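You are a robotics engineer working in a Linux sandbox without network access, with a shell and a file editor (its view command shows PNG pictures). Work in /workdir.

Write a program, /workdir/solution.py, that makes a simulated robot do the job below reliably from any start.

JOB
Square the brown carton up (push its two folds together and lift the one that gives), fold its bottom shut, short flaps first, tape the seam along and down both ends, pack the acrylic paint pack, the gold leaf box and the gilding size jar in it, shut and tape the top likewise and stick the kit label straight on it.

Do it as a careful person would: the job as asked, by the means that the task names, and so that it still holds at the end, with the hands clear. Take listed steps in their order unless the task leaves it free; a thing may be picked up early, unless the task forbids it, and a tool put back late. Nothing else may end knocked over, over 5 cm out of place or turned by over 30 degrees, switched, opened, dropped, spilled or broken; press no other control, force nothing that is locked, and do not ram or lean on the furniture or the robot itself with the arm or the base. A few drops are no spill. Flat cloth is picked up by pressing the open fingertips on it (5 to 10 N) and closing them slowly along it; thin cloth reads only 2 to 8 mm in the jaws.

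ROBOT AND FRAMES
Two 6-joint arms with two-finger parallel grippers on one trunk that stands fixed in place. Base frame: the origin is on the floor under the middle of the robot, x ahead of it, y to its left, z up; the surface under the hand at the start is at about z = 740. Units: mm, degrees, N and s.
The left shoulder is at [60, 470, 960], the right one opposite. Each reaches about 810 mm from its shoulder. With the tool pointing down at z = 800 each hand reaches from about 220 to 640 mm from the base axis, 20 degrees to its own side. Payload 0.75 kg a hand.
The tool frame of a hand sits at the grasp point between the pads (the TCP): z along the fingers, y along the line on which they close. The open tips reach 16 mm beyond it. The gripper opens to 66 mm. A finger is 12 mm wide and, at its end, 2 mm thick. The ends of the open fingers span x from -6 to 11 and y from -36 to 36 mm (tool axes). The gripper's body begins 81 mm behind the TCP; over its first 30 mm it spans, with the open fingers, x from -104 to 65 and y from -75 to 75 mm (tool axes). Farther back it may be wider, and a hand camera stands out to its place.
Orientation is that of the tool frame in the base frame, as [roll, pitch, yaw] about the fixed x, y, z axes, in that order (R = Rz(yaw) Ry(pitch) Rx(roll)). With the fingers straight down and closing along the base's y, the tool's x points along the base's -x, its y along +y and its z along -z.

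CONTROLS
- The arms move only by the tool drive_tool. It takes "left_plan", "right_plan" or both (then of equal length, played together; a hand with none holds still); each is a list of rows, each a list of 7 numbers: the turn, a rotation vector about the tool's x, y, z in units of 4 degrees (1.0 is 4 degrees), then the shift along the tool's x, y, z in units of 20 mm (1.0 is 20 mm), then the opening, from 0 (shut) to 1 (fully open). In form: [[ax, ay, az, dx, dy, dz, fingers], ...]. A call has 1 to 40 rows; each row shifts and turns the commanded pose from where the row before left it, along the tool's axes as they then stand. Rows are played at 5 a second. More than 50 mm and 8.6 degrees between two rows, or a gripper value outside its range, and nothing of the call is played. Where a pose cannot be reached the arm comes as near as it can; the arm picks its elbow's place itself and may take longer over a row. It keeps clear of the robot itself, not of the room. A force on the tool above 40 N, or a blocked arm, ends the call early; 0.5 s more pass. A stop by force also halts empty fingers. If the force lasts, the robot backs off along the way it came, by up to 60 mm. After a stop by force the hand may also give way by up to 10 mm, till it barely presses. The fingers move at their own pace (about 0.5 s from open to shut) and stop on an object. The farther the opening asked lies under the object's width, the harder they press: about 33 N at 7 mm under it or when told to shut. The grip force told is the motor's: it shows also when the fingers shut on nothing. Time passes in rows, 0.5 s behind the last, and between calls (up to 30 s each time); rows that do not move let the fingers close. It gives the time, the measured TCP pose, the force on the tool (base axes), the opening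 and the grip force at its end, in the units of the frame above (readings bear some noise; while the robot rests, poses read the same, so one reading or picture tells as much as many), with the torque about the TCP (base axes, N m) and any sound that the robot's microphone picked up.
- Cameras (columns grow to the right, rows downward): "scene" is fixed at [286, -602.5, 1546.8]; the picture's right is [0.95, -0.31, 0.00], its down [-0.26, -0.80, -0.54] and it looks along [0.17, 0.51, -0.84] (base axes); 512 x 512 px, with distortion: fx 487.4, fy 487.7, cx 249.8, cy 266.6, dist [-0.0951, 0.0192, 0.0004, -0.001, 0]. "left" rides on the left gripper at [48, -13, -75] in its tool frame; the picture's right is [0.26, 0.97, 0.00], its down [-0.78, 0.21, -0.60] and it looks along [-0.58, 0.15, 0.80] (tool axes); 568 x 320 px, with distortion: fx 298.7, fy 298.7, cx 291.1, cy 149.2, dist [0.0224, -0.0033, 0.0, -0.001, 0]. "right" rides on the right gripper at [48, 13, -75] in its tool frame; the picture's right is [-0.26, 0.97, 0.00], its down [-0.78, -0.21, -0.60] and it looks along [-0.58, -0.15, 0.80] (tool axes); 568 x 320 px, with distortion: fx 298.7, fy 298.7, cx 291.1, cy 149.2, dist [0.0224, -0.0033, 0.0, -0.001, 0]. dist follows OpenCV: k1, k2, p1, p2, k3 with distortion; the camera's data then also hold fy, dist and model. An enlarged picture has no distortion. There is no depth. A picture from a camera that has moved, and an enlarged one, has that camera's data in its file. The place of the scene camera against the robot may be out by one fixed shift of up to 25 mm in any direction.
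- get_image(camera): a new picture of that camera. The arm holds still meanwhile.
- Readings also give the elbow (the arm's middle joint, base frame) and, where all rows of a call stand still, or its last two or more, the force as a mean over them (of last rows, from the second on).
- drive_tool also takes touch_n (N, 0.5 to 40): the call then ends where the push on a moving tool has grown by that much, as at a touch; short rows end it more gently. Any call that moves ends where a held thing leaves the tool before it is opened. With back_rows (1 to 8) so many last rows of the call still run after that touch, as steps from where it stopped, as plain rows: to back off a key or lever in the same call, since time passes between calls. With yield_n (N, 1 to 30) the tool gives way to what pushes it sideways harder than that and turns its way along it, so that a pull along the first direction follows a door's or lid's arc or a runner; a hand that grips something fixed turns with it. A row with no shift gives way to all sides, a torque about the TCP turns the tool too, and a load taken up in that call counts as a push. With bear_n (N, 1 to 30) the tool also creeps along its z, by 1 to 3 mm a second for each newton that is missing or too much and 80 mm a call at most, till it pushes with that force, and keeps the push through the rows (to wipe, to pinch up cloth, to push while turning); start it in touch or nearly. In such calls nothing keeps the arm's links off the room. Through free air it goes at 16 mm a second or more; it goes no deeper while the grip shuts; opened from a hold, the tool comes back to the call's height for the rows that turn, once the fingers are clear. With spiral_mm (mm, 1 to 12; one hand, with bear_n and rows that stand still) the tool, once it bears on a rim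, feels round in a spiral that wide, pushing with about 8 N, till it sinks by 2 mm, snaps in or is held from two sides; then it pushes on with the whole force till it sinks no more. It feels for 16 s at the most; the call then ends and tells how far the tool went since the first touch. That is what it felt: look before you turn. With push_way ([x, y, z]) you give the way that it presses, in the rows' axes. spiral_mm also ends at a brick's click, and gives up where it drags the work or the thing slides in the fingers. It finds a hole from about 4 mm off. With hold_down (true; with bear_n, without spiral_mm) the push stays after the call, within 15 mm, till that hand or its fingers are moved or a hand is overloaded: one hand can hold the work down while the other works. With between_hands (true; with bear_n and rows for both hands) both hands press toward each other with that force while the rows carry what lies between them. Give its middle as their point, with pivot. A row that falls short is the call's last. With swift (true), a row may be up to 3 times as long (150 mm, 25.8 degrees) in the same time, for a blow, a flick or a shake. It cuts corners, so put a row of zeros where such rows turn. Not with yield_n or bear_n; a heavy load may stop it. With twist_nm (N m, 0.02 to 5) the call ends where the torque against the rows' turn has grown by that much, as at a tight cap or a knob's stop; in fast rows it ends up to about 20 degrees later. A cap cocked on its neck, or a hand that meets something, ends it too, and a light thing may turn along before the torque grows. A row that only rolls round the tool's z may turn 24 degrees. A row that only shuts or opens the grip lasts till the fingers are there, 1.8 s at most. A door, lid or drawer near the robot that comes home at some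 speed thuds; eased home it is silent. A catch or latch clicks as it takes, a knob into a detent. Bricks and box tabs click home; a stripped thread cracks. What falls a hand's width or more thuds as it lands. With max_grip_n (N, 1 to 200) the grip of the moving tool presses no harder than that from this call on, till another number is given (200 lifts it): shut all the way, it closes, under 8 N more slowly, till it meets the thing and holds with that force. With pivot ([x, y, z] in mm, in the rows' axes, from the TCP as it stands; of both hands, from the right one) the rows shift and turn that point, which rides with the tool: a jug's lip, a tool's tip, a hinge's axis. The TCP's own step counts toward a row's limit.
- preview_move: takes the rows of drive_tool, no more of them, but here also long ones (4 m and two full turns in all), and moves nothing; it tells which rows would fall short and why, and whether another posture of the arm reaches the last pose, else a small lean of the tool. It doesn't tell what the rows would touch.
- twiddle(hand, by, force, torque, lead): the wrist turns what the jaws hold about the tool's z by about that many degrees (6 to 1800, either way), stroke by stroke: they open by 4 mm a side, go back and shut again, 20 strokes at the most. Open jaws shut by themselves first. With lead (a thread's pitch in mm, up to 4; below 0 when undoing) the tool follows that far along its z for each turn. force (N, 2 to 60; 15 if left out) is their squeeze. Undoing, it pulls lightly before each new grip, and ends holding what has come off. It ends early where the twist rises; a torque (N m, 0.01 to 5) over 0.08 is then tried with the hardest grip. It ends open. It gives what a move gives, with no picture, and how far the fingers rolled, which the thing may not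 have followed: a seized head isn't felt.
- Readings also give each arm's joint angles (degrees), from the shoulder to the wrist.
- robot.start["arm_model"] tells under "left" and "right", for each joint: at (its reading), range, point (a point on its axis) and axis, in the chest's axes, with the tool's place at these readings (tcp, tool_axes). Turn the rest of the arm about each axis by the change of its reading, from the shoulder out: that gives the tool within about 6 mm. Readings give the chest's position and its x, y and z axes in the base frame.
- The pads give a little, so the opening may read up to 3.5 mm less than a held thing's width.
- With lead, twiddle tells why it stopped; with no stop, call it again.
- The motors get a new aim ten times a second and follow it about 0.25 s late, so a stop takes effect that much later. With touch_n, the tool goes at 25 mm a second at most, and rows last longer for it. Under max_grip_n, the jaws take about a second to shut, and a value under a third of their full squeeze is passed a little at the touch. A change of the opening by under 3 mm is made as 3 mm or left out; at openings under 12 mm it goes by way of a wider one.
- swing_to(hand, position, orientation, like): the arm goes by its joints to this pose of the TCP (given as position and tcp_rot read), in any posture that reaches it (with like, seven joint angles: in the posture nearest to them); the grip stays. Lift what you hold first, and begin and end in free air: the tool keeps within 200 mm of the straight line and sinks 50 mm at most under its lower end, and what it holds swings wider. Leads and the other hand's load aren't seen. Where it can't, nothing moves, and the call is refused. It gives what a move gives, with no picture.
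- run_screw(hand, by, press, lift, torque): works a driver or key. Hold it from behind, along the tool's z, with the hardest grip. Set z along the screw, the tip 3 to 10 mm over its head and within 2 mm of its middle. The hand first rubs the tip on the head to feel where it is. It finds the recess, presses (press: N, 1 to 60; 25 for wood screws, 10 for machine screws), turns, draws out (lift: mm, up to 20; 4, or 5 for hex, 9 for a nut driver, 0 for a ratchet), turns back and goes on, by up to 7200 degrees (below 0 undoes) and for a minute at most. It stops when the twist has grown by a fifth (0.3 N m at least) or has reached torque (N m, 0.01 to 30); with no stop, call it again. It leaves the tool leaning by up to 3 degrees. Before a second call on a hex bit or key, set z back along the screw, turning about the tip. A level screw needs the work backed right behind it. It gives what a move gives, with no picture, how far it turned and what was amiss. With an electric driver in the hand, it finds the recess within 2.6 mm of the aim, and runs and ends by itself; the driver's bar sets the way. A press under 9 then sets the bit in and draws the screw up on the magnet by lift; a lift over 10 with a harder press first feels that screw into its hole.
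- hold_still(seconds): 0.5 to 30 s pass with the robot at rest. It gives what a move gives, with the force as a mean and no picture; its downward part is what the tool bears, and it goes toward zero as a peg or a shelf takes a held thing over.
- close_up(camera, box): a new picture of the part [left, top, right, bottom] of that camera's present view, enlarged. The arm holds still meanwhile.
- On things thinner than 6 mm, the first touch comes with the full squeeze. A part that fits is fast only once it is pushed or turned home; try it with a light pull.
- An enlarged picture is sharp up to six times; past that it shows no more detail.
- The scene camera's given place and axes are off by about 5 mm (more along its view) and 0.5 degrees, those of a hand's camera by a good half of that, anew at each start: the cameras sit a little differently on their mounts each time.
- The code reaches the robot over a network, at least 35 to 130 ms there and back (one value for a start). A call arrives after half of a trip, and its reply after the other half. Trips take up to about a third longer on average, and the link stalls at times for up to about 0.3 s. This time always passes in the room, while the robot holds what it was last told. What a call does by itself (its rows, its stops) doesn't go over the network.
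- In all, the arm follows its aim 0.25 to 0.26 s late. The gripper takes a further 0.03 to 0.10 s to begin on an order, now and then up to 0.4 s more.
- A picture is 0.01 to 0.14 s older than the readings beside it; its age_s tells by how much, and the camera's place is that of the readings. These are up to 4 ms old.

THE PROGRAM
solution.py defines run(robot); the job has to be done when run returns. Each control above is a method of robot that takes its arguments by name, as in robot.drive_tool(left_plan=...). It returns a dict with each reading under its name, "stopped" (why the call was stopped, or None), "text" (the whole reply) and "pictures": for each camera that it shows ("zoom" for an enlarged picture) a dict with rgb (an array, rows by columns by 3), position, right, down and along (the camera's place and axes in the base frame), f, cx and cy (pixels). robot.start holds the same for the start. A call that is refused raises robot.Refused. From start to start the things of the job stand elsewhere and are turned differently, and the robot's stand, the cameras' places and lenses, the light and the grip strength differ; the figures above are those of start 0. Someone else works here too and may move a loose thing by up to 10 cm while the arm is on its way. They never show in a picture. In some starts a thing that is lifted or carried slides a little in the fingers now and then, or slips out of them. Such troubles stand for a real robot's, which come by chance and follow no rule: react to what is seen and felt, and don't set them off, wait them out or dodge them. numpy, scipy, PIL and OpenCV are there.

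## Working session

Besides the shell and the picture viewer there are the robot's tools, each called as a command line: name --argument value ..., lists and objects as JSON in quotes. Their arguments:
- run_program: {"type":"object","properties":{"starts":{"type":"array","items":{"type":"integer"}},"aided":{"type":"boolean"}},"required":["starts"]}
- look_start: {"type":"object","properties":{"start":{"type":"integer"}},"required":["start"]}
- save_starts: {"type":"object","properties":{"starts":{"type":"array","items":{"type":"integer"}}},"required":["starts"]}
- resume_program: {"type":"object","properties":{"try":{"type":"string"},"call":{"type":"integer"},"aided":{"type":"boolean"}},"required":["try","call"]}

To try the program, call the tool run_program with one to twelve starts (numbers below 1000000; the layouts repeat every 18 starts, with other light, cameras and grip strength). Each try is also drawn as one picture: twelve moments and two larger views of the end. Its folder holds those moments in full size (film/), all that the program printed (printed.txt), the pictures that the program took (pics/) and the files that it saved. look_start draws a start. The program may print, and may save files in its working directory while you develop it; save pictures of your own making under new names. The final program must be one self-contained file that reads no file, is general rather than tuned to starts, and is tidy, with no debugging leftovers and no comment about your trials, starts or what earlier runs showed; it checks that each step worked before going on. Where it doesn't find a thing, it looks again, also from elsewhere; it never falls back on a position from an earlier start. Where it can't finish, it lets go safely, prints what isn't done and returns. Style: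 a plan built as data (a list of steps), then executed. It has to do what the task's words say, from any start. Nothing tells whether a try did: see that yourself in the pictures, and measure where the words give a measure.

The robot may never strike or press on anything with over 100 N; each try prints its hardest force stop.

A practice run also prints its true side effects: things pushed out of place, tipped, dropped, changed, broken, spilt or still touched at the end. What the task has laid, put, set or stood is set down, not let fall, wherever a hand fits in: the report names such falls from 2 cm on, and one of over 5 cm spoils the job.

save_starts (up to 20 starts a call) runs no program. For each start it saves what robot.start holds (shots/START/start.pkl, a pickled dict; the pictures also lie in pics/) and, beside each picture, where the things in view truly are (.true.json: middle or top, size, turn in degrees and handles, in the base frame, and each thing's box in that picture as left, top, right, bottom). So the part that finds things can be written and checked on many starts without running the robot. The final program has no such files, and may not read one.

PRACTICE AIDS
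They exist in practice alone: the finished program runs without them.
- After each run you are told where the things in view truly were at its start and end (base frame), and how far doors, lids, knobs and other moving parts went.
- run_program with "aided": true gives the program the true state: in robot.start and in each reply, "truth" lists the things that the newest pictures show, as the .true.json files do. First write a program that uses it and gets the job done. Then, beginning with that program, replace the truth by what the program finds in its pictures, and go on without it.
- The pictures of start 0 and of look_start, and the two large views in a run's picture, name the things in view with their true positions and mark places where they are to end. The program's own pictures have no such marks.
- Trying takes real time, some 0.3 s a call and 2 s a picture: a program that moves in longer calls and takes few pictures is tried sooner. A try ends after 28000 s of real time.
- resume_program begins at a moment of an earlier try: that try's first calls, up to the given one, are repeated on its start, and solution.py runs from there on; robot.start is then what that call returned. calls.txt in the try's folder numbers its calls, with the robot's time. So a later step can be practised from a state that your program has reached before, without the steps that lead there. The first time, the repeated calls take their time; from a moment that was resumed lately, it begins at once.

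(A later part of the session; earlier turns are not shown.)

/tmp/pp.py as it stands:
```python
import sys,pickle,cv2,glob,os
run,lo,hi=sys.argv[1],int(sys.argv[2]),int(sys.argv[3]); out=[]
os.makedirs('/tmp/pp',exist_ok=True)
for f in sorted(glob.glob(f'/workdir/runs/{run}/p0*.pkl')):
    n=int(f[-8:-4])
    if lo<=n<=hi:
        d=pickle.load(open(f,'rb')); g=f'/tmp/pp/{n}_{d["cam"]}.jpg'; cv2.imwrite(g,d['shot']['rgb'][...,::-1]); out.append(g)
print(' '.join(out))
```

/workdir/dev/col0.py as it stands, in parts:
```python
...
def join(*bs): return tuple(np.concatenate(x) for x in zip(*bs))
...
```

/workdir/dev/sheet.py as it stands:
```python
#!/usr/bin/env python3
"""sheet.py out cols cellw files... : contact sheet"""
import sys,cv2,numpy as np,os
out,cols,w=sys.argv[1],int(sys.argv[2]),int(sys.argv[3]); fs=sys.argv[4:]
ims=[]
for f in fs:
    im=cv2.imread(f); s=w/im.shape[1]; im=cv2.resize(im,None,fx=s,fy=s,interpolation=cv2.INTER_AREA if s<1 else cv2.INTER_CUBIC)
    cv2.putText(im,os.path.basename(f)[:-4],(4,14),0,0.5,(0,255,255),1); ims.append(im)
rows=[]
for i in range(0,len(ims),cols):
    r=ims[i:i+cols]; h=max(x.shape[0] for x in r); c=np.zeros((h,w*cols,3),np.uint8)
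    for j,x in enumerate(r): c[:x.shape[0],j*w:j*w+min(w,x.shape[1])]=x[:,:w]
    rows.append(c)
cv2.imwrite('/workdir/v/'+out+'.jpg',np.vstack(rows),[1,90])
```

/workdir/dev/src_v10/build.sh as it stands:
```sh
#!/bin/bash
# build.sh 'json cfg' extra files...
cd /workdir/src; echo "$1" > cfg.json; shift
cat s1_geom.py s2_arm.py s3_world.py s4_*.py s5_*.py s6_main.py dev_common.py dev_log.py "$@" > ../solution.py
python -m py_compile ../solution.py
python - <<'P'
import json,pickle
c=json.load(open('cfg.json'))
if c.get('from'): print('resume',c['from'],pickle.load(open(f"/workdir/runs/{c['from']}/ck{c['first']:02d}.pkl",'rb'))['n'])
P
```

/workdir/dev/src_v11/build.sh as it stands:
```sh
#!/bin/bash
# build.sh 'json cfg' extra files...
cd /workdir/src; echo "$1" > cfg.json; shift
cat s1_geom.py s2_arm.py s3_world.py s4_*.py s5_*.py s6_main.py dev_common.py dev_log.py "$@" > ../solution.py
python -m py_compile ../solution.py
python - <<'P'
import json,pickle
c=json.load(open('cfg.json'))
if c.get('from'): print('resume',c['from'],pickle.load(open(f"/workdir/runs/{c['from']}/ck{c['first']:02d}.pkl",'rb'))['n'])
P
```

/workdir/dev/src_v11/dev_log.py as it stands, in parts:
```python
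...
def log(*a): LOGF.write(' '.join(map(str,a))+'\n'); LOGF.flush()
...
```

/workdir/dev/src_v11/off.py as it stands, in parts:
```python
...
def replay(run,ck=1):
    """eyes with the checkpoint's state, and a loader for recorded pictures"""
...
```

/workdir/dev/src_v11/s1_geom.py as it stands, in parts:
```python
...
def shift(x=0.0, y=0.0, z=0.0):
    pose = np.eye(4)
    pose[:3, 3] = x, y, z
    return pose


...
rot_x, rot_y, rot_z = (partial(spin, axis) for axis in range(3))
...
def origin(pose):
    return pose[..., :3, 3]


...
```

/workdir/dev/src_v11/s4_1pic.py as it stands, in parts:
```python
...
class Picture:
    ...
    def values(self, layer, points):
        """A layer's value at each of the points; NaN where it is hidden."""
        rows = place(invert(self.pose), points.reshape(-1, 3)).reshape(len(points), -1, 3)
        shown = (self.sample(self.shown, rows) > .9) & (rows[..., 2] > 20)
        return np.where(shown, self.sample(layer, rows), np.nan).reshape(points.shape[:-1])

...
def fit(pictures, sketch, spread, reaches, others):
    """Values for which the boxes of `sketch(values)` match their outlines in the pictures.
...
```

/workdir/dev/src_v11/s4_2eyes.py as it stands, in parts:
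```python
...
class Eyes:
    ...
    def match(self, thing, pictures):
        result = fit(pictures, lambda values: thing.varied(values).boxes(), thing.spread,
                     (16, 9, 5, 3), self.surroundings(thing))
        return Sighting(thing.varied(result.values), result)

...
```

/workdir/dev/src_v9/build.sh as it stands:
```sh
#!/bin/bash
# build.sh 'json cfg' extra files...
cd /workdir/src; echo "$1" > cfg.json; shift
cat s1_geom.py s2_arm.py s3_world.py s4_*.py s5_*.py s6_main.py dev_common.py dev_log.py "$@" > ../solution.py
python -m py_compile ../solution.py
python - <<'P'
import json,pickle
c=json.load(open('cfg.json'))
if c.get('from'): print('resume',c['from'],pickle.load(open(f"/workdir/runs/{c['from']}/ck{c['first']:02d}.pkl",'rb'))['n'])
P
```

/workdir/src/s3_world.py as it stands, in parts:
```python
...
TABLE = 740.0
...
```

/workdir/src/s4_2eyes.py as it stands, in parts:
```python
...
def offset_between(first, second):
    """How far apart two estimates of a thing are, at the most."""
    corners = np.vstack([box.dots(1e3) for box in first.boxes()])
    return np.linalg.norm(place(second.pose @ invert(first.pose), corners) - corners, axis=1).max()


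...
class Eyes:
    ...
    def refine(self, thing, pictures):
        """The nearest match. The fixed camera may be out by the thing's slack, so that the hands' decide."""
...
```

```bash
cd /workdir; export OMP_NUM_THREADS=1 OPENBLAS_NUM_THREADS=1; cat > /tmp/t4.py <<'E'
exec(open('/workdir/src/off.py').read())
import re
for run in sys.argv[1:]:
  E,pics,S=replay(run,1); cks={}
  lines=open(f'/workdir/runs/{run}/log.txt').read().split('\n'); step=1; seen=set(); cnt=0
  for l in lines:
    m=re.match(r'== (\d+)',l)
    if m: step=int(m[1])
    m=re.match(r'\s+(\d+) (confirm|find) (\w+) \[(\S+) d(\S+) n\d+ p(\d)\] (acrylic paint pack|gold leaf box|gilding size jar) \[\s*(\S+)\s+(\S+?)\s*\] (\S+) ?(.*)',l)
    if m and step>0:
        n=int(m[1]); name=m[7]
        if sum(1 for k in seen if k[0]==name and k[1]==step)>2: continue
        seen.add((name,step,n))
        if step not in cks: cks[step]=replay(run,step)
        E,pics,S=cks[step]
        it=[i for i in E.scene.items if i.name==name][0]
        it.pose=shift(float(m[8]),float(m[9]),TABLE)@rot_z(float(m[10]))
        P=pics(n+1,n+3); P=P[:1]+[p for k,p in enumerate(P[1:],1) if p.camera.arm and p.n==P[0].n+k]
        s=E.refine(it,P)
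        print(run[-4:],n,m[2][:4],name[:7],''.join(p.camera.name[0] for p in P),m[4],m[5],'->',s.fit.matched,s.fit.shown,round(s.fit.doubt,1),(origin(s.thing.pose)-origin(it.pose))[:2],s.fit.values[-2:],'off',round(offset_between(it,s.thing),1))
E
python /tmp/t4.py 112_start1020 112_start1017 112_start1022 2>&1 | cut -c1-130
```

```text
1020 66 conf gold le slr 34/36 1.9 -> 32 36 1.6 [-0.5  0.1] [-2.3 -1.5] off 1.0
1020 74 conf gold le slr 32/35 1.5 -> 32 35 1.6 [-0.5  0.1] [-1.6 -0.9] off 0.7
1020 86 find gold le sl 27/27 1.4 -> 28 34 5.5 [5.5 0.3] [-2.1 -2.7] off 5.8
1020 374 conf gilding slr 28/35 1.1 -> 29 36 1.1 [ 0. -0.] [-1.9  1.4] off 0.0
1020 382 conf gilding sl 43/47 1.1 -> 43 47 1.1 [0.1 0. ] [0. 0.] off 0.1
1020 396 find gilding sl 39/39 1.1 -> 49 53 1.3 [-1.1 -0. ] [-6.1  0.4] off 1.1
1020 402 conf acrylic slr 29/38 1.7 -> 38 38 1.6 [-1.5  1.7] [-5.3 -0.8] off 6.0
1020 405 find acrylic slr 50/50 1.2 -> 39 40 1.5 [-1.9 -0.2] [-5.5 -0.9] off 2.1
1020 413 conf acrylic sl 21/51 1.8 -> 28 44 3.3 [1.7 0.2] [-3.2 -2.2] off 1.8
1020 540 conf acrylic sl 28/37 1.3 -> 36 37 2.4 [-4.9  4.3] [-5.9 -0.8] off 7.5
1020 542 find acrylic sl 25/28 1.6 -> 35 35 2.3 [-1.3 -4.1] [-6.6 -1.1] off 6.2
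1020 548 conf acrylic sl 28/38 1.3 -> 30 37 5.8 [1.1 5.3] [-1.5 -3.3] off 6.1
1020 904 conf gold le sl 24/30 1.4 -> 24 30 7.5 [0.1 0.2] [-0.  -0.1] off 0.5
1020 906 find gold le sl 25/25 1.3 -> 24 29 7.5 [ 5.4 -3.2] [-1.  -0.4] off 7.2
1020 912 conf gold le sl 24/29 1.4 -> 24 29 7.5 [0.1 0.2] [-0.  -0.1] off 0.3
1020 959 conf gilding sl 25/28 1.9 -> 25 28 7.7 [0.1 0.2] [-0.  -0.1] off 0.2
1020 961 find gilding sl 55/69 1.2 -> 27 28 5.9 [-1.4 -3.9] [-0.6  0.3] off 4.1
1020 967 conf gilding sl 29/30 1.7 -> 29 30 5.4 [-0.3  0.9] [-0.7 -0.5] off 1.0
1017 75 conf gold le sl 25/25 1.5 -> 25 30 1.5 [ 0. -0.] [0. 0.] off 0.3
1017 77 find gold le sl 100/127 1.2 -> 24 30 1.5 [-0.6  1.3] [0. 0.] off 2.7
1017 86 conf gold le sl 55/67 1.2 -> 55 67 1.4 [1.1 1.1] [ 1. -2.] off 2.9
1017 110 conf gilding sl 44/45 1.5 -> 44 45 2.1 [-0.  -0.4] [0.3 0.8] off 0.4
1017 117 conf gilding sl 59/67 1.1 -> 58 66 1.6 [-0.3 -0. ] [-0.7  1.1] off 0.3
1017 125 find gilding sl 89/90 0.9 -> 43 61 2.9 [-1.   1.3] [-0.2  0. ] off 1.6
1017 527 conf acrylic sl 19/20 2.3 -> 19 20 2.2 [-0.4 -0.8] [-0.3 -1.7] off 1.9
1017 530 conf acrylic sl 24/25 1.8 -> 24 25 1.8 [-0.  -0.1] [-0.3 -1.7] off 0.3
1017 556 conf gold le sl 7/7 4.8 -> 7 7 4.8 [-2.1 -2.5] [0. 0.] off 4.0
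1017 563 conf gold le sl 9/9 3.5 -> 8 8 4.8 [-2.5 -3.1] [0. 0.] off 4.2
1017 589 conf gilding sl 15/16 1.9 -> 15 16 1.9 [-0.4 -0.1] [-1.5  0.4] off 0.4
1017 595 conf gilding sl 28/28 1.6 -> 28 28 1.8 [-0.3  0. ] [-1.3 -0.1] off 0.3
1022 66 conf gold le sl 20/20 1.4 -> 20 38 1.4 [-0.2  0. ] [0. 0.] off 0.5
1022 68 find gold le sl 106/114 0.9 -> 20 38 1.4 [-2.9  1.7] [0. 0.] off 3.9
1022 77 conf gold le sl 60/65 1.8 -> 63 64 1.5 [-1.3  2.2] [-2.  -1.1] off 2.9
1022 99 conf acrylic sl 64/68 1.3 -> 58 68 1.6 [-0.8  0.3] [-2.3 -0.8] off 2.1
1022 101 find acrylic sl 144/144 0.9 -> 58 68 1.6 [-0.9  0.1] [-2.3 -0.9] off 1.0
1022 110 conf acrylic sl 63/68 1.3 -> 58 68 1.6 [-0.   0.2] [-2.5 -1. ] off 1.3
1022 477 conf acrylic sl 13/13 3.3 -> 13 13 3.2 [-0.6  0.4] [-1.1  0.4] off 1.2
1022 482 conf acrylic sl 14/14 2.1 -> 14 14 2.0 [-0.  -0.1] [-1.4  0.5] off 0.1
1022 503 conf gold le sl 11/11 2.3 -> 11 11 2.4 [-1.7 -0.4] [0. 0.] off 2.2
1022 506 conf gold le sl 13/13 2.0 -> 13 13 2.0 [-0.1 -0. ] [0. 0.] off 0.2
1022 532 conf gilding sl 6/7 3.5 -> 6 7 3.5 [-0.8  1.4] [0. 0.] off 1.6
1022 535 conf gilding sl 24/24 1.8 -> 24 24 1.8 [0. 0.] [0. 0.] off 0.0
```

```bash
cd /workdir; sed -n 20,40p runs/112_start1017/log.txt | sed 's/  */ /g' | cut -c1-170; sed -n 112,126p runs/112_start1017/calls.txt | cut -c1-260; python dev/sheet.py a 2 700 $(python /tmp/pp.py 112_start1017 117 123) runs/112_start1017/snap_01*
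```

```text
 110 confirm True [44/45 d1.5 n1 p2] gilding size jar [448.2 -0.4] 0 err [0.8 1.7] 0.0
 117 confirm True [59/67 d1.1 n1 p2] gilding size jar [447. -0.8] 0 err [-0.4 1.3] 0.0
!! Setback at 'lay the flat carton ready': the hand does not get round the gilding size jar
 true ly [ 474. -281.7 746.4] x [ -7.7 -99.7 0.1] z [-99.7 7.7 -0.1] sh 2 fl [0. 0.]
 122 away r [ 246 -788 1176] e[ 2.6 -0.1 4.2] r0.9 F[-3 6 -6] w66.1
 123 away l [448 -2 820] e[1. 0.3 3.4] r0.2 F[ 1 -1 -5] w65.0
 123 find None [278/280 d0.5 n1 p2] ly [ 470.4 -288.2 746.1] x [ -8.5 -99.6 0. ] z [-99.6 8.5 0. ] sh 2 fl [0. 0.]
 true ly [ 470.7 -288. 746.4] x [ -8.7 -99.6 0.1] z [-99.6 8.6 -0.1] sh 2 fl [0. 0.]
== 1 lay the flat carton ready (call 125, t 324, real 1214)
 125 find None [89/90 d0.9 n1 p3] gilding size jar [448.6 -0.5] 0 err [1.1 1.6] 0.0
 134 confirm True [45/45 d1.4 n1 p2] gilding size jar [447.8 -0.1] 0 err [0.4 2. ] 0.0
 138 confirm True [59/64 d1.0 n1 p2] gilding size jar [447.2 -0.9] 0 err [-0.2 1.2] 0.0
 143 lift l [449 0 838] e[ 0.5 0.2 -9. ] r0.6 F[ 0 -1 -5] w46.1
 150 down l [439 351 772] e[ 3.6 -0.9 4. ] r0.8 F[0 1 2] w46.1
 152 find None [46/46 d1.0 n1 p2] gilding size jar [446.2 350. ] 0 err [-0.6 2. ] 0.0
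 157 find None [309/310 d0.5 n1 p2] ly [ 470.2 -290.6 746.1] x [ -8.4 -99.6 0. ] z [-99.6 8.4 0. ] sh 2 fl [0. 0.]
 true ly [ 470.7 -288. 746.3] x [ -8.5 -99.6 -0.1] z [-99.6 8.5 -0. ] sh 2 fl [0. 0.]
 161 confirm False [254/260 d0.5 n1 p3] ly [ 470.8 -288.4 746.1] x [ -8.7 -99.6 0. ] z [-99.6 8.7 0. ] sh 2 fl [0. 0.]
 true ly [ 470.7 -288.1 746.2] x [ -8.6 -99.6 -0.1] z [-99.6 8.6 0. ] sh 2 fl [0. 0.]
 164 find None [254/260 d0.5 n1 p3] ly [ 470.7 -288.4 746.1] x [ -8.6 -99.6 0. ] z [-99.6 8.6 0. ] sh 2 fl [0. 0.]
 true ly [ 470.7 -288. 746.3] x [ -8.5 -99.6 -0.1] z [-99.6 8.5 -0. ] sh 2 fl [0. 0.]
112 313.5 s get_image
113 315.1 s drive_tool
114 315.9 s drive_tool
115 316.9 s drive_tool
116 317.6 s drive_tool
117 318.4 s drive_tool
118 318.4 s close_up
119 318.6 s get_image
120 320.2 s drive_tool
121 320.3 s get_image
122 322.2 s drive_tool
123 324.2 s drive_tool
124 324.2 s close_up
125 324.4 s get_image
126 354.4 s close_up
```

View /workdir/v/a.jpg

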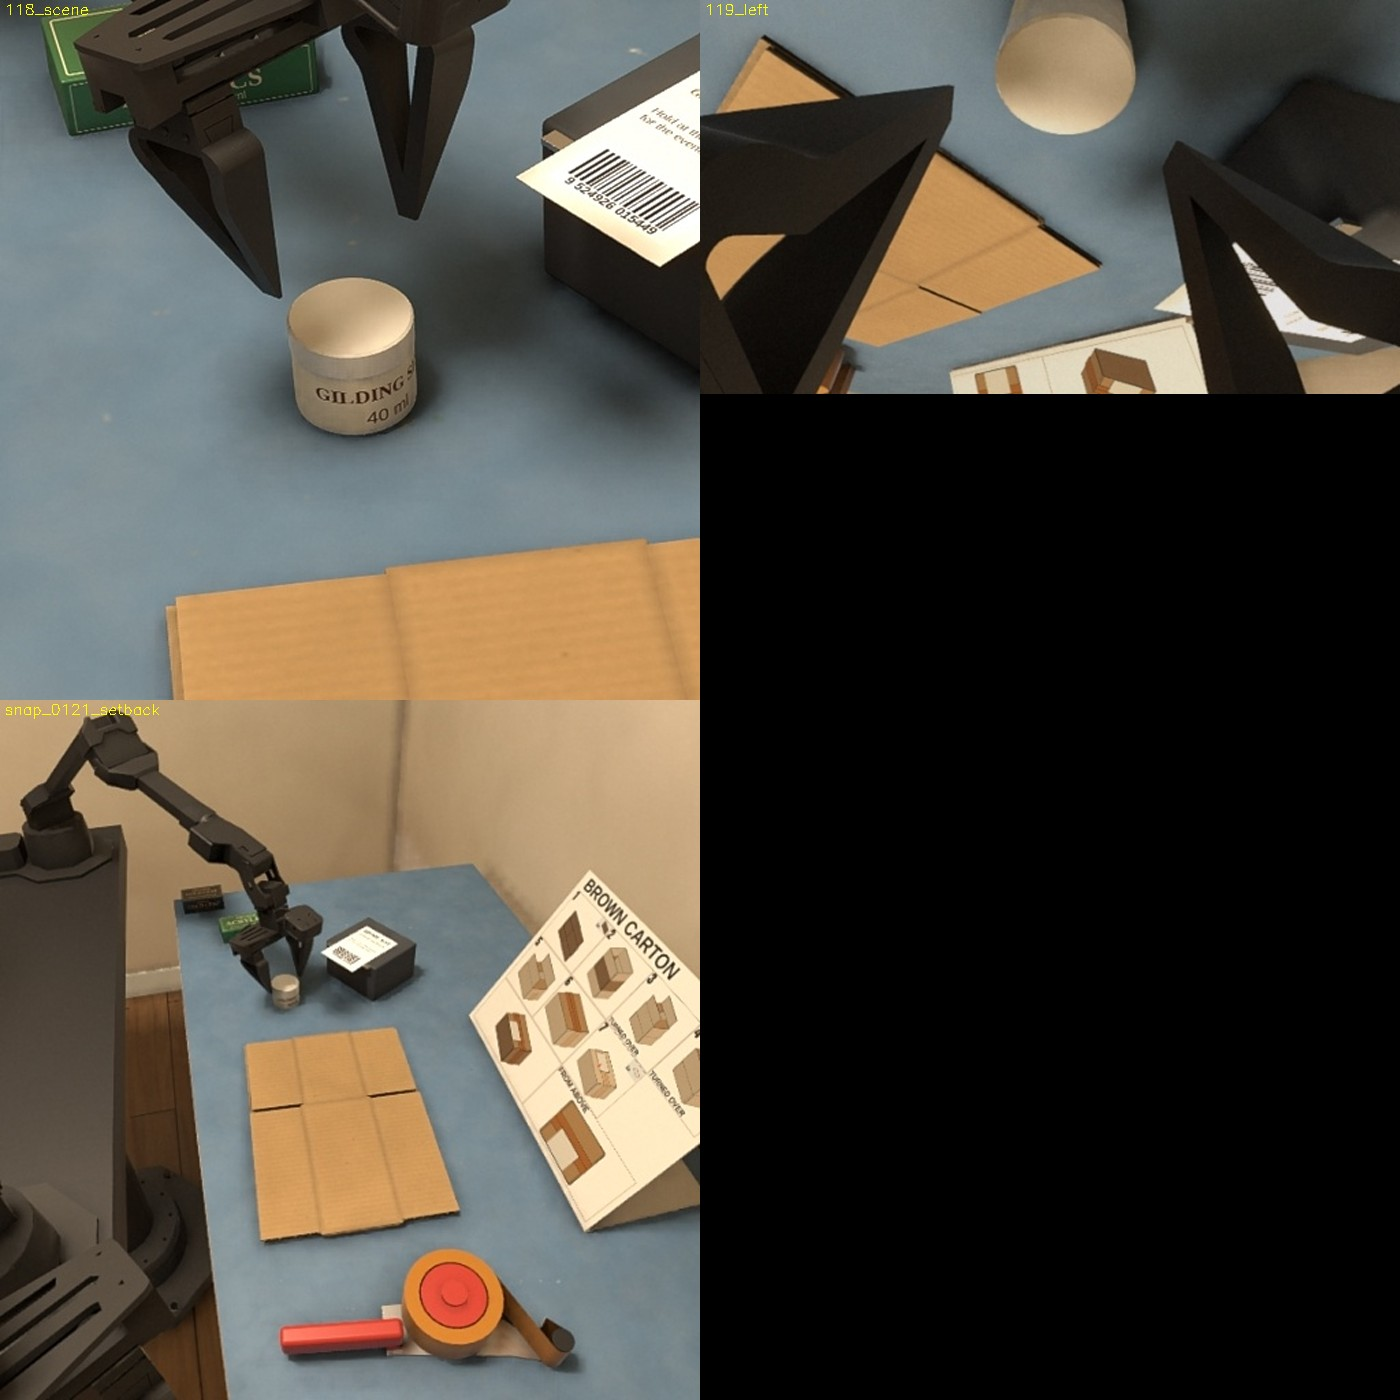

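```bash
cd /workdir/src; export OMP_NUM_THREADS=1 OPENBLAS_NUM_THREADS=1; ./build.sh '{"rec":1,"setbacks":7}'; (timeout 500 python dry.py 9 2>&1 | tail -12 | cut -c1-170); ./build.sh '{"rec":1,"setbacks":7}'
```

```text
9 ok 62s sim 837s arms -15 (tape the top/finishr) [(390, -130, -90)] ['lay the fla/square: 5 l:table@take lim 5', 'ASIDE@lay the f', 'ASIDE@lay the f', 'lay the fla/squar
```

run_program --starts '[1017,1020,1025,1080,1082,1085,1086,1091,1093,1094,1095,1096]' --aided true

```text
start 1017: the program ran to its end; ended at 1580 s after 794 calls; force stops 0; side effects: none; picture: runs/113_start1017/film.png
truly, at the start (base frame, mm): brown carton middle [480.0, -207.0, 742.0], turned -94.0 degrees; acrylic paint pack middle [413.0, 233.0, 754.0], turned 4.0 degrees; brown carton inside top [435.0, -204.0, 818.0], turned -94.0 degrees; gold leaf box middle [355.0, -13.0, 756.0], turned -67.0 degrees; gilding size jar middle [448.0, 4.0, 760.0], turned 25.0 degrees; kit label middle [587.0, 25.0, 815.0], turned -59.0 degrees; brown carton left bottom flap middle [397.0, -170.0, 748.0], turned to 0.0 degrees (shut 90.0, open 0.0); brown carton front bottom flap middle [391.0, -200.0, 742.0], turned to 0.0 degrees (shut 90.0, open 0.0); brown carton back bottom flap middle [380.0, -350.0, 751.0], turned to 0.0 degrees (shut 90.0, open 0.0); brown carton left wall middle [482.0, -177.0, 748.0], turned to 2.0 degrees (shut 90.0, open 0.0); brown carton right bottom flap middle [381.0, -380.0, 744.0], turned to -0.0 degrees (shut 90.0, open 0.0); brown carton back wall middle [468.0, -356.0, 751.0], turned to 178.0 degrees (shut 90.0, open 0.0); brown carton right wall middle [466.0, -387.0, 744.0], turned to 2.0 degrees (shut 90.0,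 open 0.0); brown carton left top flap middle [567.0, -184.0, 748.0], turned to 0.0 degrees (shut 90.0, open 0.0); brown carton front top flap middle [568.0, -214.0, 742.0], turned to 0.0 degrees (shut 90.0, open 0.0); label feeder middle [609.0, 38.0, 777.0], turned -59.0 degrees
truly, at the end (base frame, mm): brown carton middle [452.0, -138.0, 792.0], turned -56.0 degrees; kit label middle [364.0, -202.0, 845.0], turned -144.0 degrees; brown carton right top flap middle [427.0, -241.0, 839.0], turned to 89.9 degrees (shut 90.0, open 0.0); brown carton back top flap middle [360.0, -208.0, 843.0], turned to 90.2 degrees (shut 90.0, open 0.0); brown carton right wall middle [450.0, -272.0, 792.0], turned to 87.5 degrees (shut 90.0, open 0.0); brown carton front top flap middle [420.0, -159.0, 843.0], turned to 90.2 degrees (shut 90.0, open 0.0); brown carton back wall middle [328.0, -229.0, 792.0], turned to 92.5 degrees (shut 90.0, open 0.0); brown carton left top flap middle [353.0, -126.0, 839.0], turned to 89.9 degrees (shut 90.0, open 0.0); red tape gun middle [495.0, -588.0, 769.0], turned -4.0 degrees
truly, parts that move: brown carton left bottom flap turns from 90 (shut) to 0 (open) degrees: 0 at the start, 0 to 121.4 on the way, 89.7 at the end; brown carton front bottom flap turns from 90 (shut) to 0 (open) degrees: 0 at the start, -0.1 to 90.3 on the way, 90 at the end; brown carton back bottom flap turns from 90 (shut) to 0 (open) degrees: 0 at the start, -0.6 to 90.3 on the way, 90 at the end; brown carton left wall turns from 90 (shut) to 0 (open) degrees: 2 at the start, 2 to 133.8 on the way, 87.5 at the end; brown carton right bottom flap turns from 90 (shut) to 0 (open) degrees: -0 at the start, -0 to 127.2 on the way, 89.7 at the end; brown carton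 back wall turns from 90 (shut) to 0 (open) degrees: 178 at the start, 46.2 to 178 on the way, 92.5 at the end; brown carton right wall turns from 90 (shut) to 0 (open) degrees: 2 at the start, 2 to 133.8 on the way, 87.5 at the end; brown carton left top flap turns from 90 (shut) to 0 (open) degrees: 0 at the start, -59.3 to 122 on the way, 89.9 at the end

start 1020: the program ran to its end; ended at 1596 s after 793 calls; force stops 0; side effects: none; picture: runs/113_start1020/film.png
truly, at the start (base frame, mm): brown carton middle [460.0, -175.0, 742.0], turned -90.0 degrees; acrylic paint pack middle [579.0, 152.0, 754.0], turned -165.0 degrees; brown carton inside top [415.0, -175.0, 818.0], turned -90.0 degrees; gold leaf box middle [447.0, 45.0, 756.0], turned -19.0 degrees; gilding size jar middle [299.0, 116.0, 760.0], turned -87.0 degrees; kit label middle [555.0, 40.0, 815.0], turned -90.0 degrees; brown carton left bottom flap middle [375.0, -145.0, 748.0], turned to 0.0 degrees (shut 90.0, open 0.0); brown carton front bottom flap middle [371.0, -175.0, 742.0], turned to 0.0 degrees (shut 90.0, open 0.0); brown carton left wall middle [460.0, -145.0, 748.0], turned to 2.0 degrees (shut 90.0, open 0.0); brown carton back bottom flap middle [371.0, -325.0, 751.0], turned to 0.0 degrees (shut 90.0, open 0.0); label feeder middle [581.0, 40.0, 777.0], turned -90.0 degrees; brown carton right bottom flap middle [375.0, -355.0, 744.0], turned to -0.0 degrees (shut 90.0, open 0.0); brown carton back wall middle [460.0, -325.0, 751.0], turned to 178.0 degrees (shut 90.0, open 0.0); brown carton left top flap middle [545.0, -145.0, 748.0], turned to 0.0 degrees (shut 90.0, open 0.0); brown carton front top flap middle [549.0, -175.0, 742.0], turned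 to 0.0 degrees (shut 90.0, open 0.0); brown carton right wall middle [460.0, -355.0, 744.0], turned to 2.0 degrees (shut 90.0, open 0.0)
truly, at the end (base frame, mm): brown carton middle [428.0, -116.0, 792.0], turned -58.0 degrees; kit label middle [341.0, -172.0, 845.0], turned -147.0 degrees; red tape gun middle [484.0, -562.0, 769.0], turned 11.0 degrees; brown carton right top flap middle [401.0, -219.0, 839.0], turned to 89.9 degrees (shut 90.0, open 0.0); brown carton right wall middle [422.0, -250.0, 792.0], turned to 87.5 degrees (shut 90.0, open 0.0); brown carton back top flap middle [334.0, -183.0, 843.0], turned to 90.2 degrees (shut 90.0, open 0.0); brown carton back wall middle [302.0, -204.0, 792.0], turned to 92.5 degrees (shut 90.0, open 0.0)
truly, parts that move: brown carton left bottom flap turns from 90 (shut) to 0 (open) degrees: 0 at the start, 0 to 118.5 on the way, 89.7 at the end; brown carton front bottom flap turns from 90 (shut) to 0 (open) degrees: 0 at the start, -0.1 to 90.3 on the way, 90 at the end; brown carton left wall turns from 90 (shut) to 0 (open) degrees: 2 at the start, 2 to 134.6 on the way, 87.5 at the end; brown carton back bottom flap turns from 90 (shut) to 0 (open) degrees: 0 at the start, 0 to 90.3 on the way, 89.9 at the end; brown carton right bottom flap turns from 90 (shut) to 0 (open) degrees: -0 at the start, -0 to 124.3 on the way, 89.7 at the end; brown carton back wall turns from 90 (shut) to 0 (open) degrees: 178 at the start, 45.4 to 178 on the way, 92.5 at the end; brown carton left top flap turns from 90 (shut) to 0 (open) degrees: 0 at the start, -62 to 116.1 on the way, 89.9 at the end; brown carton front top flap turns from 90 (shut) to 0 (open) degrees: 0 at the start, -60.2 to 90.3 on the way,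 90.2 at the end
Setback at 'stand it top up': the hand does not get round the acrylic paint pack

start 1025: the program ran to its end; ended at 1585 s after 767 calls; force stops 0; side effects: none; picture: runs/113_start1025/film.png
truly, at the start (base frame, mm): brown carton middle [343.0, -105.0, 742.0], turned -66.0 degrees; acrylic paint pack middle [489.0, 272.0, 754.0], turned -168.0 degrees; brown carton inside top [303.0, -123.0, 818.0], turned -66.0 degrees; gold leaf box middle [292.0, 84.0, 756.0], turned -106.0 degrees; gilding size jar middle [425.0, 126.0, 760.0], turned -41.0 degrees; kit label middle [535.0, 144.0, 815.0], turned -100.0 degrees; brown carton back wall middle [405.0, -241.0, 751.0], turned to 178.0 degrees (shut 90.0, open 0.0); brown carton back bottom flap middle [324.0, -278.0, 751.0], turned to 0.0 degrees (shut 90.0, open 0.0); brown carton back top flap middle [486.0, -204.0, 751.0], turned to 0.0 degrees (shut 90.0, open 0.0); brown carton left wall middle [331.0, -77.0, 748.0], turned to 2.0 degrees (shut 90.0, open 0.0); brown carton front bottom flap middle [262.0, -141.0, 742.0], turned to 0.0 degrees (shut 90.0, open 0.0); brown carton front top flap middle [424.0, -68.0, 742.0], turned to 0.0 degrees (shut 90.0, open 0.0); brown carton left bottom flap middle [253.0, -112.0, 748.0], turned to 0.0 degrees (shut 90.0, open 0.0); brown carton left top flap middle [408.0, -42.0, 748.0], turned to 0.0 degrees (shut 90.0, open 0.0); label feeder middle [560.0, 140.0, 777.0], turned -100.0 degrees; red tape gun middle [458.0, -493.0, 769.0], turned -5.0 degrees
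truly, at the end (base frame, mm): brown carton middle [430.0, -119.0, 792.0], turned -56.0 degrees; kit label middle [344.0, -180.0, 845.0], turned -146.0 degrees; brown carton right top flap middle [406.0, -221.0, 839.0], turned to 89.9 degrees (shut 90.0, open 0.0); brown carton back top flap middle [338.0, -188.0, 843.0], turned to 90.2 degrees (shut 90.0, open 0.0); brown carton right wall middle [429.0, -252.0, 792.0], turned to 88.1 degrees (shut 90.0, open 0.0); red tape gun middle [462.0, -491.0, 769.0], turned 6.0 degrees; brown carton front top flap middle [399.0, -140.0, 843.0], turned to 90.2 degrees (shut 90.0, open 0.0); brown carton back wall middle [306.0, -209.0, 792.0], turned to 91.9 degrees (shut 90.0, open 0.0); brown carton left top flap middle [331.0, -107.0, 839.0], turned to 89.9 degrees (shut 90.0, open 0.0)
truly, parts that move: brown carton back wall turns from 90 (shut) to 0 (open) degrees: 178 at the start, 45.9 to 178 on the way, 91.9 at the end; brown carton back bottom flap turns from 90 (shut) to 0 (open) degrees: 0 at the start, -2.8 to 90.3 on the way, 90 at the end; brown carton back top flap turns from 90 (shut) to 0 (open) degrees: 0 at the start, -63.6 to 90.3 on the way, 90.2 at the end; brown carton left wall turns from 90 (shut) to 0 (open) degrees: 2 at the start, 2 to 134.1 on the way, 88.1 at the end; brown carton front bottom flap turns from 90 (shut) to 0 (open) degrees: 0 at the start, 0 to 90.3 on the way, 90 at the end; brown carton front top flap turns from 90 (shut) to 0 (open) degrees: 0 at the start, -62.3 to 90.3 on the way, 90.2 at the end; brown carton left bottom flap turns from 90 (shut) to 0 (open) degrees: 0 at the start, 0 to 121 on the way, 89.7 at the end; brown carton left top flap turns from 90 (shut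) to 0 (open) degrees: 0 at the start, -59.7 to 118.2 on the way, 89.9 at the end

start 1080: the program ran to its end; ended at 1621 s after 779 calls; force stops 0; side effects: none; picture: runs/113_start1080/film.png
truly, at the start (base frame, mm): brown carton middle [408.0, -153.0, 742.0], turned -72.0 degrees; acrylic paint pack middle [326.0, 235.0, 754.0], turned -7.0 degrees; brown carton inside top [366.0, -167.0, 818.0], turned -72.0 degrees; gold leaf box middle [314.0, 109.0, 756.0], turned 82.0 degrees; gilding size jar middle [406.0, 82.0, 760.0], turned -163.0 degrees; kit label middle [539.0, 113.0, 815.0], turned -102.0 degrees; brown carton left bottom flap middle [318.0, -151.0, 748.0], turned to 0.0 degrees (shut 90.0, open 0.0); brown carton front bottom flap middle [324.0, -181.0, 742.0], turned to 0.0 degrees (shut 90.0, open 0.0); brown carton left wall middle [399.0, -125.0, 748.0], turned to 2.0 degrees (shut 90.0, open 0.0); brown carton left top flap middle [480.0, -98.0, 748.0], turned to 0.0 degrees (shut 90.0, open 0.0); brown carton back bottom flap middle [370.0, -323.0, 751.0], turned to 0.0 degrees (shut 90.0, open 0.0); brown carton front top flap middle [493.0, -126.0, 742.0], turned to 0.0 degrees (shut 90.0, open 0.0); brown carton back wall middle [455.0, -296.0, 751.0], turned to 178.0 degrees (shut 90.0, open 0.0); brown carton right bottom flap middle [383.0, -351.0, 744.0], turned to -0.0 degrees (shut 90.0, open 0.0); brown carton right wall middle [464.0, -325.0, 744.0], turned to 2.0 degrees (shut 90.0, open 0.0); brown carton back top flap middle [539.0, -268.0, 751.0], turned to 0.0 degrees (shut 90.0, open 0.0)
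truly, at the end (base frame, mm): brown carton middle [430.0, -116.0, 792.0], turned -57.0 degrees; kit label middle [342.0, -177.0, 845.0], turned -147.0 degrees; brown carton right top flap middle [402.0, -217.0, 839.0], turned to 89.9 degrees (shut 90.0, open 0.0); brown carton right wall middle [423.0, -249.0, 792.0], turned to 88.6 degrees (shut 90.0, open 0.0); brown carton back top flap middle [334.0, -181.0, 843.0], turned to 90.2 degrees (shut 90.0, open 0.0); red tape gun middle [464.0, -552.0, 769.0], turned 38.0 degrees; brown carton front top flap middle [398.0, -137.0, 843.0], turned to 90.2 degrees (shut 90.0, open 0.0); brown carton back wall middle [302.0, -202.0, 792.0], turned to 91.4 degrees (shut 90.0, open 0.0); brown carton left top flap middle [330.0, -101.0, 839.0], turned to 89.9 degrees (shut 90.0, open 0.0)
truly, parts that move: brown carton left bottom flap turns from 90 (shut) to 0 (open) degrees: 0 at the start, 0 to 118.9 on the way, 89.7 at the end; brown carton front bottom flap turns from 90 (shut) to 0 (open) degrees: 0 at the start, 0 to 90.3 on the way, 90 at the end; brown carton left wall turns from 90 (shut) to 0 (open) degrees: 2 at the start, 2 to 133 on the way, 88.6 at the end; brown carton left top flap turns from 90 (shut) to 0 (open) degrees: 0 at the start, -60.6 to 117.9 on the way, 89.9 at the end; brown carton back bottom flap turns from 90 (shut) to 0 (open) degrees: 0 at the start, 0 to 90.3 on the way, 90 at the end; brown carton front top flap turns from 90 (shut) to 0 (open) degrees: 0 at the start, -61.1 to 90.3 on the way, 90.2 at the end; brown carton back wall turns from 90 (shut) to 0 (open) degrees: 178 at the start, 47 to 178 on the way, 91.4 at the end; brown carton right bottom flap turns from 90 (shut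) to 0 (open) degrees: -0 at the start, -0 to 126 on the way, 89.7 at the end

start 1082: the program ran to its end; ended at 1631 s after 836 calls; force stops 0; side effects: none; picture: runs/113_start1082/film.png
truly, at the start (base frame, mm): acrylic paint pack middle [340.0, 203.0, 754.0], turned -18.0 degrees; brown carton inside top [320.0, -102.0, 818.0], turned -73.0 degrees; gold leaf box middle [315.0, 95.0, 756.0], turned 180.0 degrees; gilding size jar middle [337.0, 315.0, 760.0], turned -67.0 degrees; kit label middle [470.0, 132.0, 815.0], turned -104.0 degrees; brown carton left wall middle [355.0, -61.0, 748.0], turned to 2.0 degrees (shut 90.0, open 0.0); brown carton left bottom flap middle [273.0, -85.0, 748.0], turned to 0.0 degrees (shut 90.0, open 0.0); brown carton front bottom flap middle [278.0, -115.0, 742.0], turned to 0.0 degrees (shut 90.0, open 0.0); brown carton back wall middle [406.0, -233.0, 751.0], turned to 178.0 degrees (shut 90.0, open 0.0); brown carton back bottom flap middle [321.0, -259.0, 751.0], turned to 0.0 degrees (shut 90.0, open 0.0); brown carton left top flap middle [436.0, -37.0, 748.0], turned to 0.0 degrees (shut 90.0, open 0.0); brown carton front top flap middle [448.0, -64.0, 742.0], turned to 0.0 degrees (shut 90.0, open 0.0); brown carton right wall middle [415.0, -262.0, 744.0], turned to 2.0 degrees (shut 90.0, open 0.0); brown carton right bottom flap middle [333.0, -286.0, 744.0], turned to -0.0 degrees (shut 90.0, open 0.0); label feeder middle [495.0, 126.0, 777.0], turned -104.0 degrees; brown carton back top flap middle [491.0, -208.0, 751.0], turned to 0.0 degrees (shut 90.0, open 0.0)
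truly, at the end (base frame, mm): brown carton middle [426.0, -113.0, 792.0], turned -56.0 degrees; kit label middle [338.0, -173.0, 845.0], turned -146.0 degrees; brown carton right top flap middle [400.0, -214.0, 839.0], turned to 89.9 degrees (shut 90.0, open 0.0); brown carton back top flap middle [332.0, -179.0, 843.0], turned to 90.2 degrees (shut 90.0, open 0.0); red tape gun middle [471.0, -435.0, 769.0], turned 28.0 degrees; brown carton right wall middle [422.0, -245.0, 792.0], turned to 88.9 degrees (shut 90.0, open 0.0); brown carton front top flap middle [394.0, -134.0, 843.0], turned to 90.2 degrees (shut 90.0, open 0.0); brown carton back wall middle [300.0, -200.0, 792.0], turned to 91.1 degrees (shut 90.0, open 0.0); brown carton left top flap middle [325.0, -99.0, 839.0], turned to 89.9 degrees (shut 90.0, open 0.0)
truly, parts that move: brown carton left wall turns from 90 (shut) to 0 (open) degrees: 2 at the start, 2 to 134.4 on the way, 88.9 at the end; brown carton left bottom flap turns from 90 (shut) to 0 (open) degrees: 0 at the start, 0 to 121.2 on the way, 89.7 at the end; brown carton front bottom flap turns from 90 (shut) to 0 (open) degrees: 0 at the start, 0 to 90.3 on the way, 90 at the end; brown carton back wall turns from 90 (shut) to 0 (open) degrees: 178 at the start, 45.6 to 178 on the way, 91.1 at the end; brown carton back bottom flap turns from 90 (shut) to 0 (open) degrees: 0 at the start, -0.4 to 90.3 on the way, 90 at the end; brown carton left top flap turns from 90 (shut) to 0 (open) degrees: 0 at the start, -60.6 to 120.1 on the way, 89.9 at the end; brown carton front top flap turns from 90 (shut) to 0 (open) degrees: 0 at the start, -63.6 to 90.3 on the way, 90.2 at the end; brown carton right wall turns from 90 (shut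) to 0 (open) degrees: 2 at the start, 2 to 134.4 on the way, 88.9 at the end

start 1085: the program ran to its end; ended at 1562 s after 761 calls; force stops 0; side effects: none; picture: runs/113_start1085/film.png
truly, at the start (base frame, mm): brown carton middle [427.0, -45.0, 742.0], turned -103.0 degrees; acrylic paint pack middle [480.0, 208.0, 754.0], turned 167.0 degrees; brown carton inside top [384.0, -35.0, 818.0], turned -103.0 degrees; gold leaf box middle [347.0, 184.0, 756.0], turned 24.0 degrees; gilding size jar middle [326.0, 301.0, 760.0], turned 150.0 degrees; kit label middle [601.0, 156.0, 815.0], turned -96.0 degrees; label feeder middle [627.0, 153.0, 777.0], turned -96.0 degrees; brown carton back bottom flap middle [307.0, -170.0, 751.0], turned to 0.0 degrees (shut 90.0, open 0.0); brown carton front bottom flap middle [341.0, -24.0, 742.0], turned to 0.0 degrees (shut 90.0, open 0.0); brown carton left bottom flap middle [352.0, 4.0, 748.0], turned to 0.0 degrees (shut 90.0, open 0.0); brown carton right bottom flap middle [303.0, -201.0, 744.0], turned to -0.0 degrees (shut 90.0, open 0.0); brown carton left wall middle [434.0, -16.0, 748.0], turned to 2.0 degrees (shut 90.0, open 0.0); brown carton back wall middle [393.0, -191.0, 751.0], turned to 178.0 degrees (shut 90.0, open 0.0); brown carton right wall middle [386.0, -220.0, 744.0], turned to 2.0 degrees (shut 90.0, open 0.0); brown carton left top flap middle [517.0, -35.0, 748.0], turned to 0.0 degrees (shut 90.0, open 0.0); brown carton back top flap middle [479.0, -211.0, 751.0], turned to 0.0 degrees (shut 90.0, open 0.0)
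truly, at the end (base frame, mm): brown carton middle [429.0, -119.0, 792.0], turned -56.0 degrees; kit label middle [345.0, -182.0, 845.0], turned -146.0 degrees
truly, parts that move: brown carton back bottom flap turns from 90 (shut) to 0 (open) degrees: 0 at the start, -0.1 to 90.3 on the way, 90 at the end; brown carton front bottom flap turns from 90 (shut) to 0 (open) degrees: 0 at the start, 0 to 90.3 on the way, 90 at the end; brown carton left bottom flap turns from 90 (shut) to 0 (open) degrees: 0 at the start, 0 to 120.5 on the way, 89.7 at the end; brown carton right bottom flap turns from 90 (shut) to 0 (open) degrees: -0 at the start, -0 to 129.1 on the way, 89.7 at the end; brown carton left wall turns from 90 (shut) to 0 (open) degrees: 2 at the start, 2 to 133.2 on the way, 87.5 at the end; brown carton back wall turns from 90 (shut) to 0 (open) degrees: 178 at the start, 46.8 to 178 on the way, 92.5 at the end; brown carton right wall turns from 90 (shut) to 0 (open) degrees: 2 at the start, 2 to 133.2 on the way, 87.5 at the end; brown carton left top flap turns from 90 (shut) to 0 (open) degrees: 0 at the start, -61.1 to 123.3 on the way, 89.9 at the end

start 1086: the program ran to its end; ended at 1729 s after 862 calls; force stops 0; side effects: none; picture: runs/113_start1086/film.png
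truly, at the start (base frame, mm): brown carton middle [460.0, -75.0, 742.0], turned -90.0 degrees; acrylic paint pack middle [429.0, 318.0, 754.0], turned 0.0 degrees; brown carton inside top [415.0, -75.0, 818.0], turned -90.0 degrees; gold leaf box middle [557.0, 266.0, 756.0], turned -24.0 degrees; gilding size jar middle [459.0, 165.0, 760.0], turned -56.0 degrees; kit label middle [555.0, 140.0, 815.0], turned -90.0 degrees; label feeder middle [581.0, 140.0, 777.0], turned -90.0 degrees; brown carton left bottom flap middle [375.0, -45.0, 748.0], turned to 0.0 degrees (shut 90.0, open 0.0); brown carton front bottom flap middle [371.0, -75.0, 742.0], turned to 0.0 degrees (shut 90.0, open 0.0); brown carton left wall middle [460.0, -45.0, 748.0], turned to 2.0 degrees (shut 90.0, open 0.0); brown carton back bottom flap middle [371.0, -225.0, 751.0], turned to 0.0 degrees (shut 90.0, open 0.0); brown carton left top flap middle [545.0, -45.0, 748.0], turned to 0.0 degrees (shut 90.0, open 0.0); brown carton right bottom flap middle [375.0, -255.0, 744.0], turned to -0.0 degrees (shut 90.0, open 0.0); brown carton back wall middle [460.0, -225.0, 751.0], turned to 178.0 degrees (shut 90.0, open 0.0); brown carton front top flap middle [549.0, -75.0, 742.0], turned to 0.0 degrees (shut 90.0, open 0.0); brown carton right wall middle [460.0, -255.0, 744.0], turned to 2.0 degrees (shut 90.0, open 0.0)
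truly, at the end (base frame, mm): brown carton middle [431.0, -116.0, 792.0], turned -57.0 degrees; kit label middle [343.0, -178.0, 845.0], turned -147.0 degrees; brown carton right top flap middle [404.0, -219.0, 839.0], turned to 89.9 degrees (shut 90.0, open 0.0); brown carton back top flap middle [337.0, -184.0, 843.0], turned to 90.2 degrees (shut 90.0, open 0.0); brown carton right wall middle [426.0, -250.0, 792.0], turned to 87.5 degrees (shut 90.0, open 0.0); red tape gun middle [481.0, -467.0, 769.0], turned 15.0 degrees; brown carton front top flap middle [399.0, -137.0, 843.0], turned to 90.2 degrees (shut 90.0, open 0.0); brown carton back wall middle [305.0, -205.0, 792.0], turned to 92.5 degrees (shut 90.0, open 0.0); brown carton left top flap middle [332.0, -102.0, 839.0], turned to 89.9 degrees (shut 90.0, open 0.0)
truly, parts that move: brown carton left bottom flap turns from 90 (shut) to 0 (open) degrees: 0 at the start, 0 to 119.2 on the way, 89.7 at the end; brown carton front bottom flap turns from 90 (shut) to 0 (open) degrees: 0 at the start, -2.3 to 90.3 on the way, 90 at the end; brown carton left wall turns from 90 (shut) to 0 (open) degrees: 2 at the start, 2 to 133 on the way, 87.5 at the end; brown carton back bottom flap turns from 90 (shut) to 0 (open) degrees: 0 at the start, 0 to 90.3 on the way, 90 at the end; brown carton left top flap turns from 90 (shut) to 0 (open) degrees: 0 at the start, -59.8 to 118.7 on the way, 89.9 at the end; brown carton right bottom flap turns from 90 (shut) to 0 (open) degrees: -0 at the start, -0 to 125 on the way, 89.7 at the end; brown carton back wall turns from 90 (shut) to 0 (open) degrees: 178 at the start, 47 to 178 on the way, 92.5 at the end; brown carton front top flap turns from 90 (shut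) to 0 (open) degrees: 0 at the start, -61.1 to 90.3 on the way, 90.2 at the end
Setback at 'tape the bottom': a move was stopped: stopped in row 6 (right hand): the held thing left the tool; the commanded pose is now the measured one

start 1091: the program ran to its end; ended at 2008 s after 1049 calls; force stops 0; side effects: none; picture: runs/113_start1091/film.png
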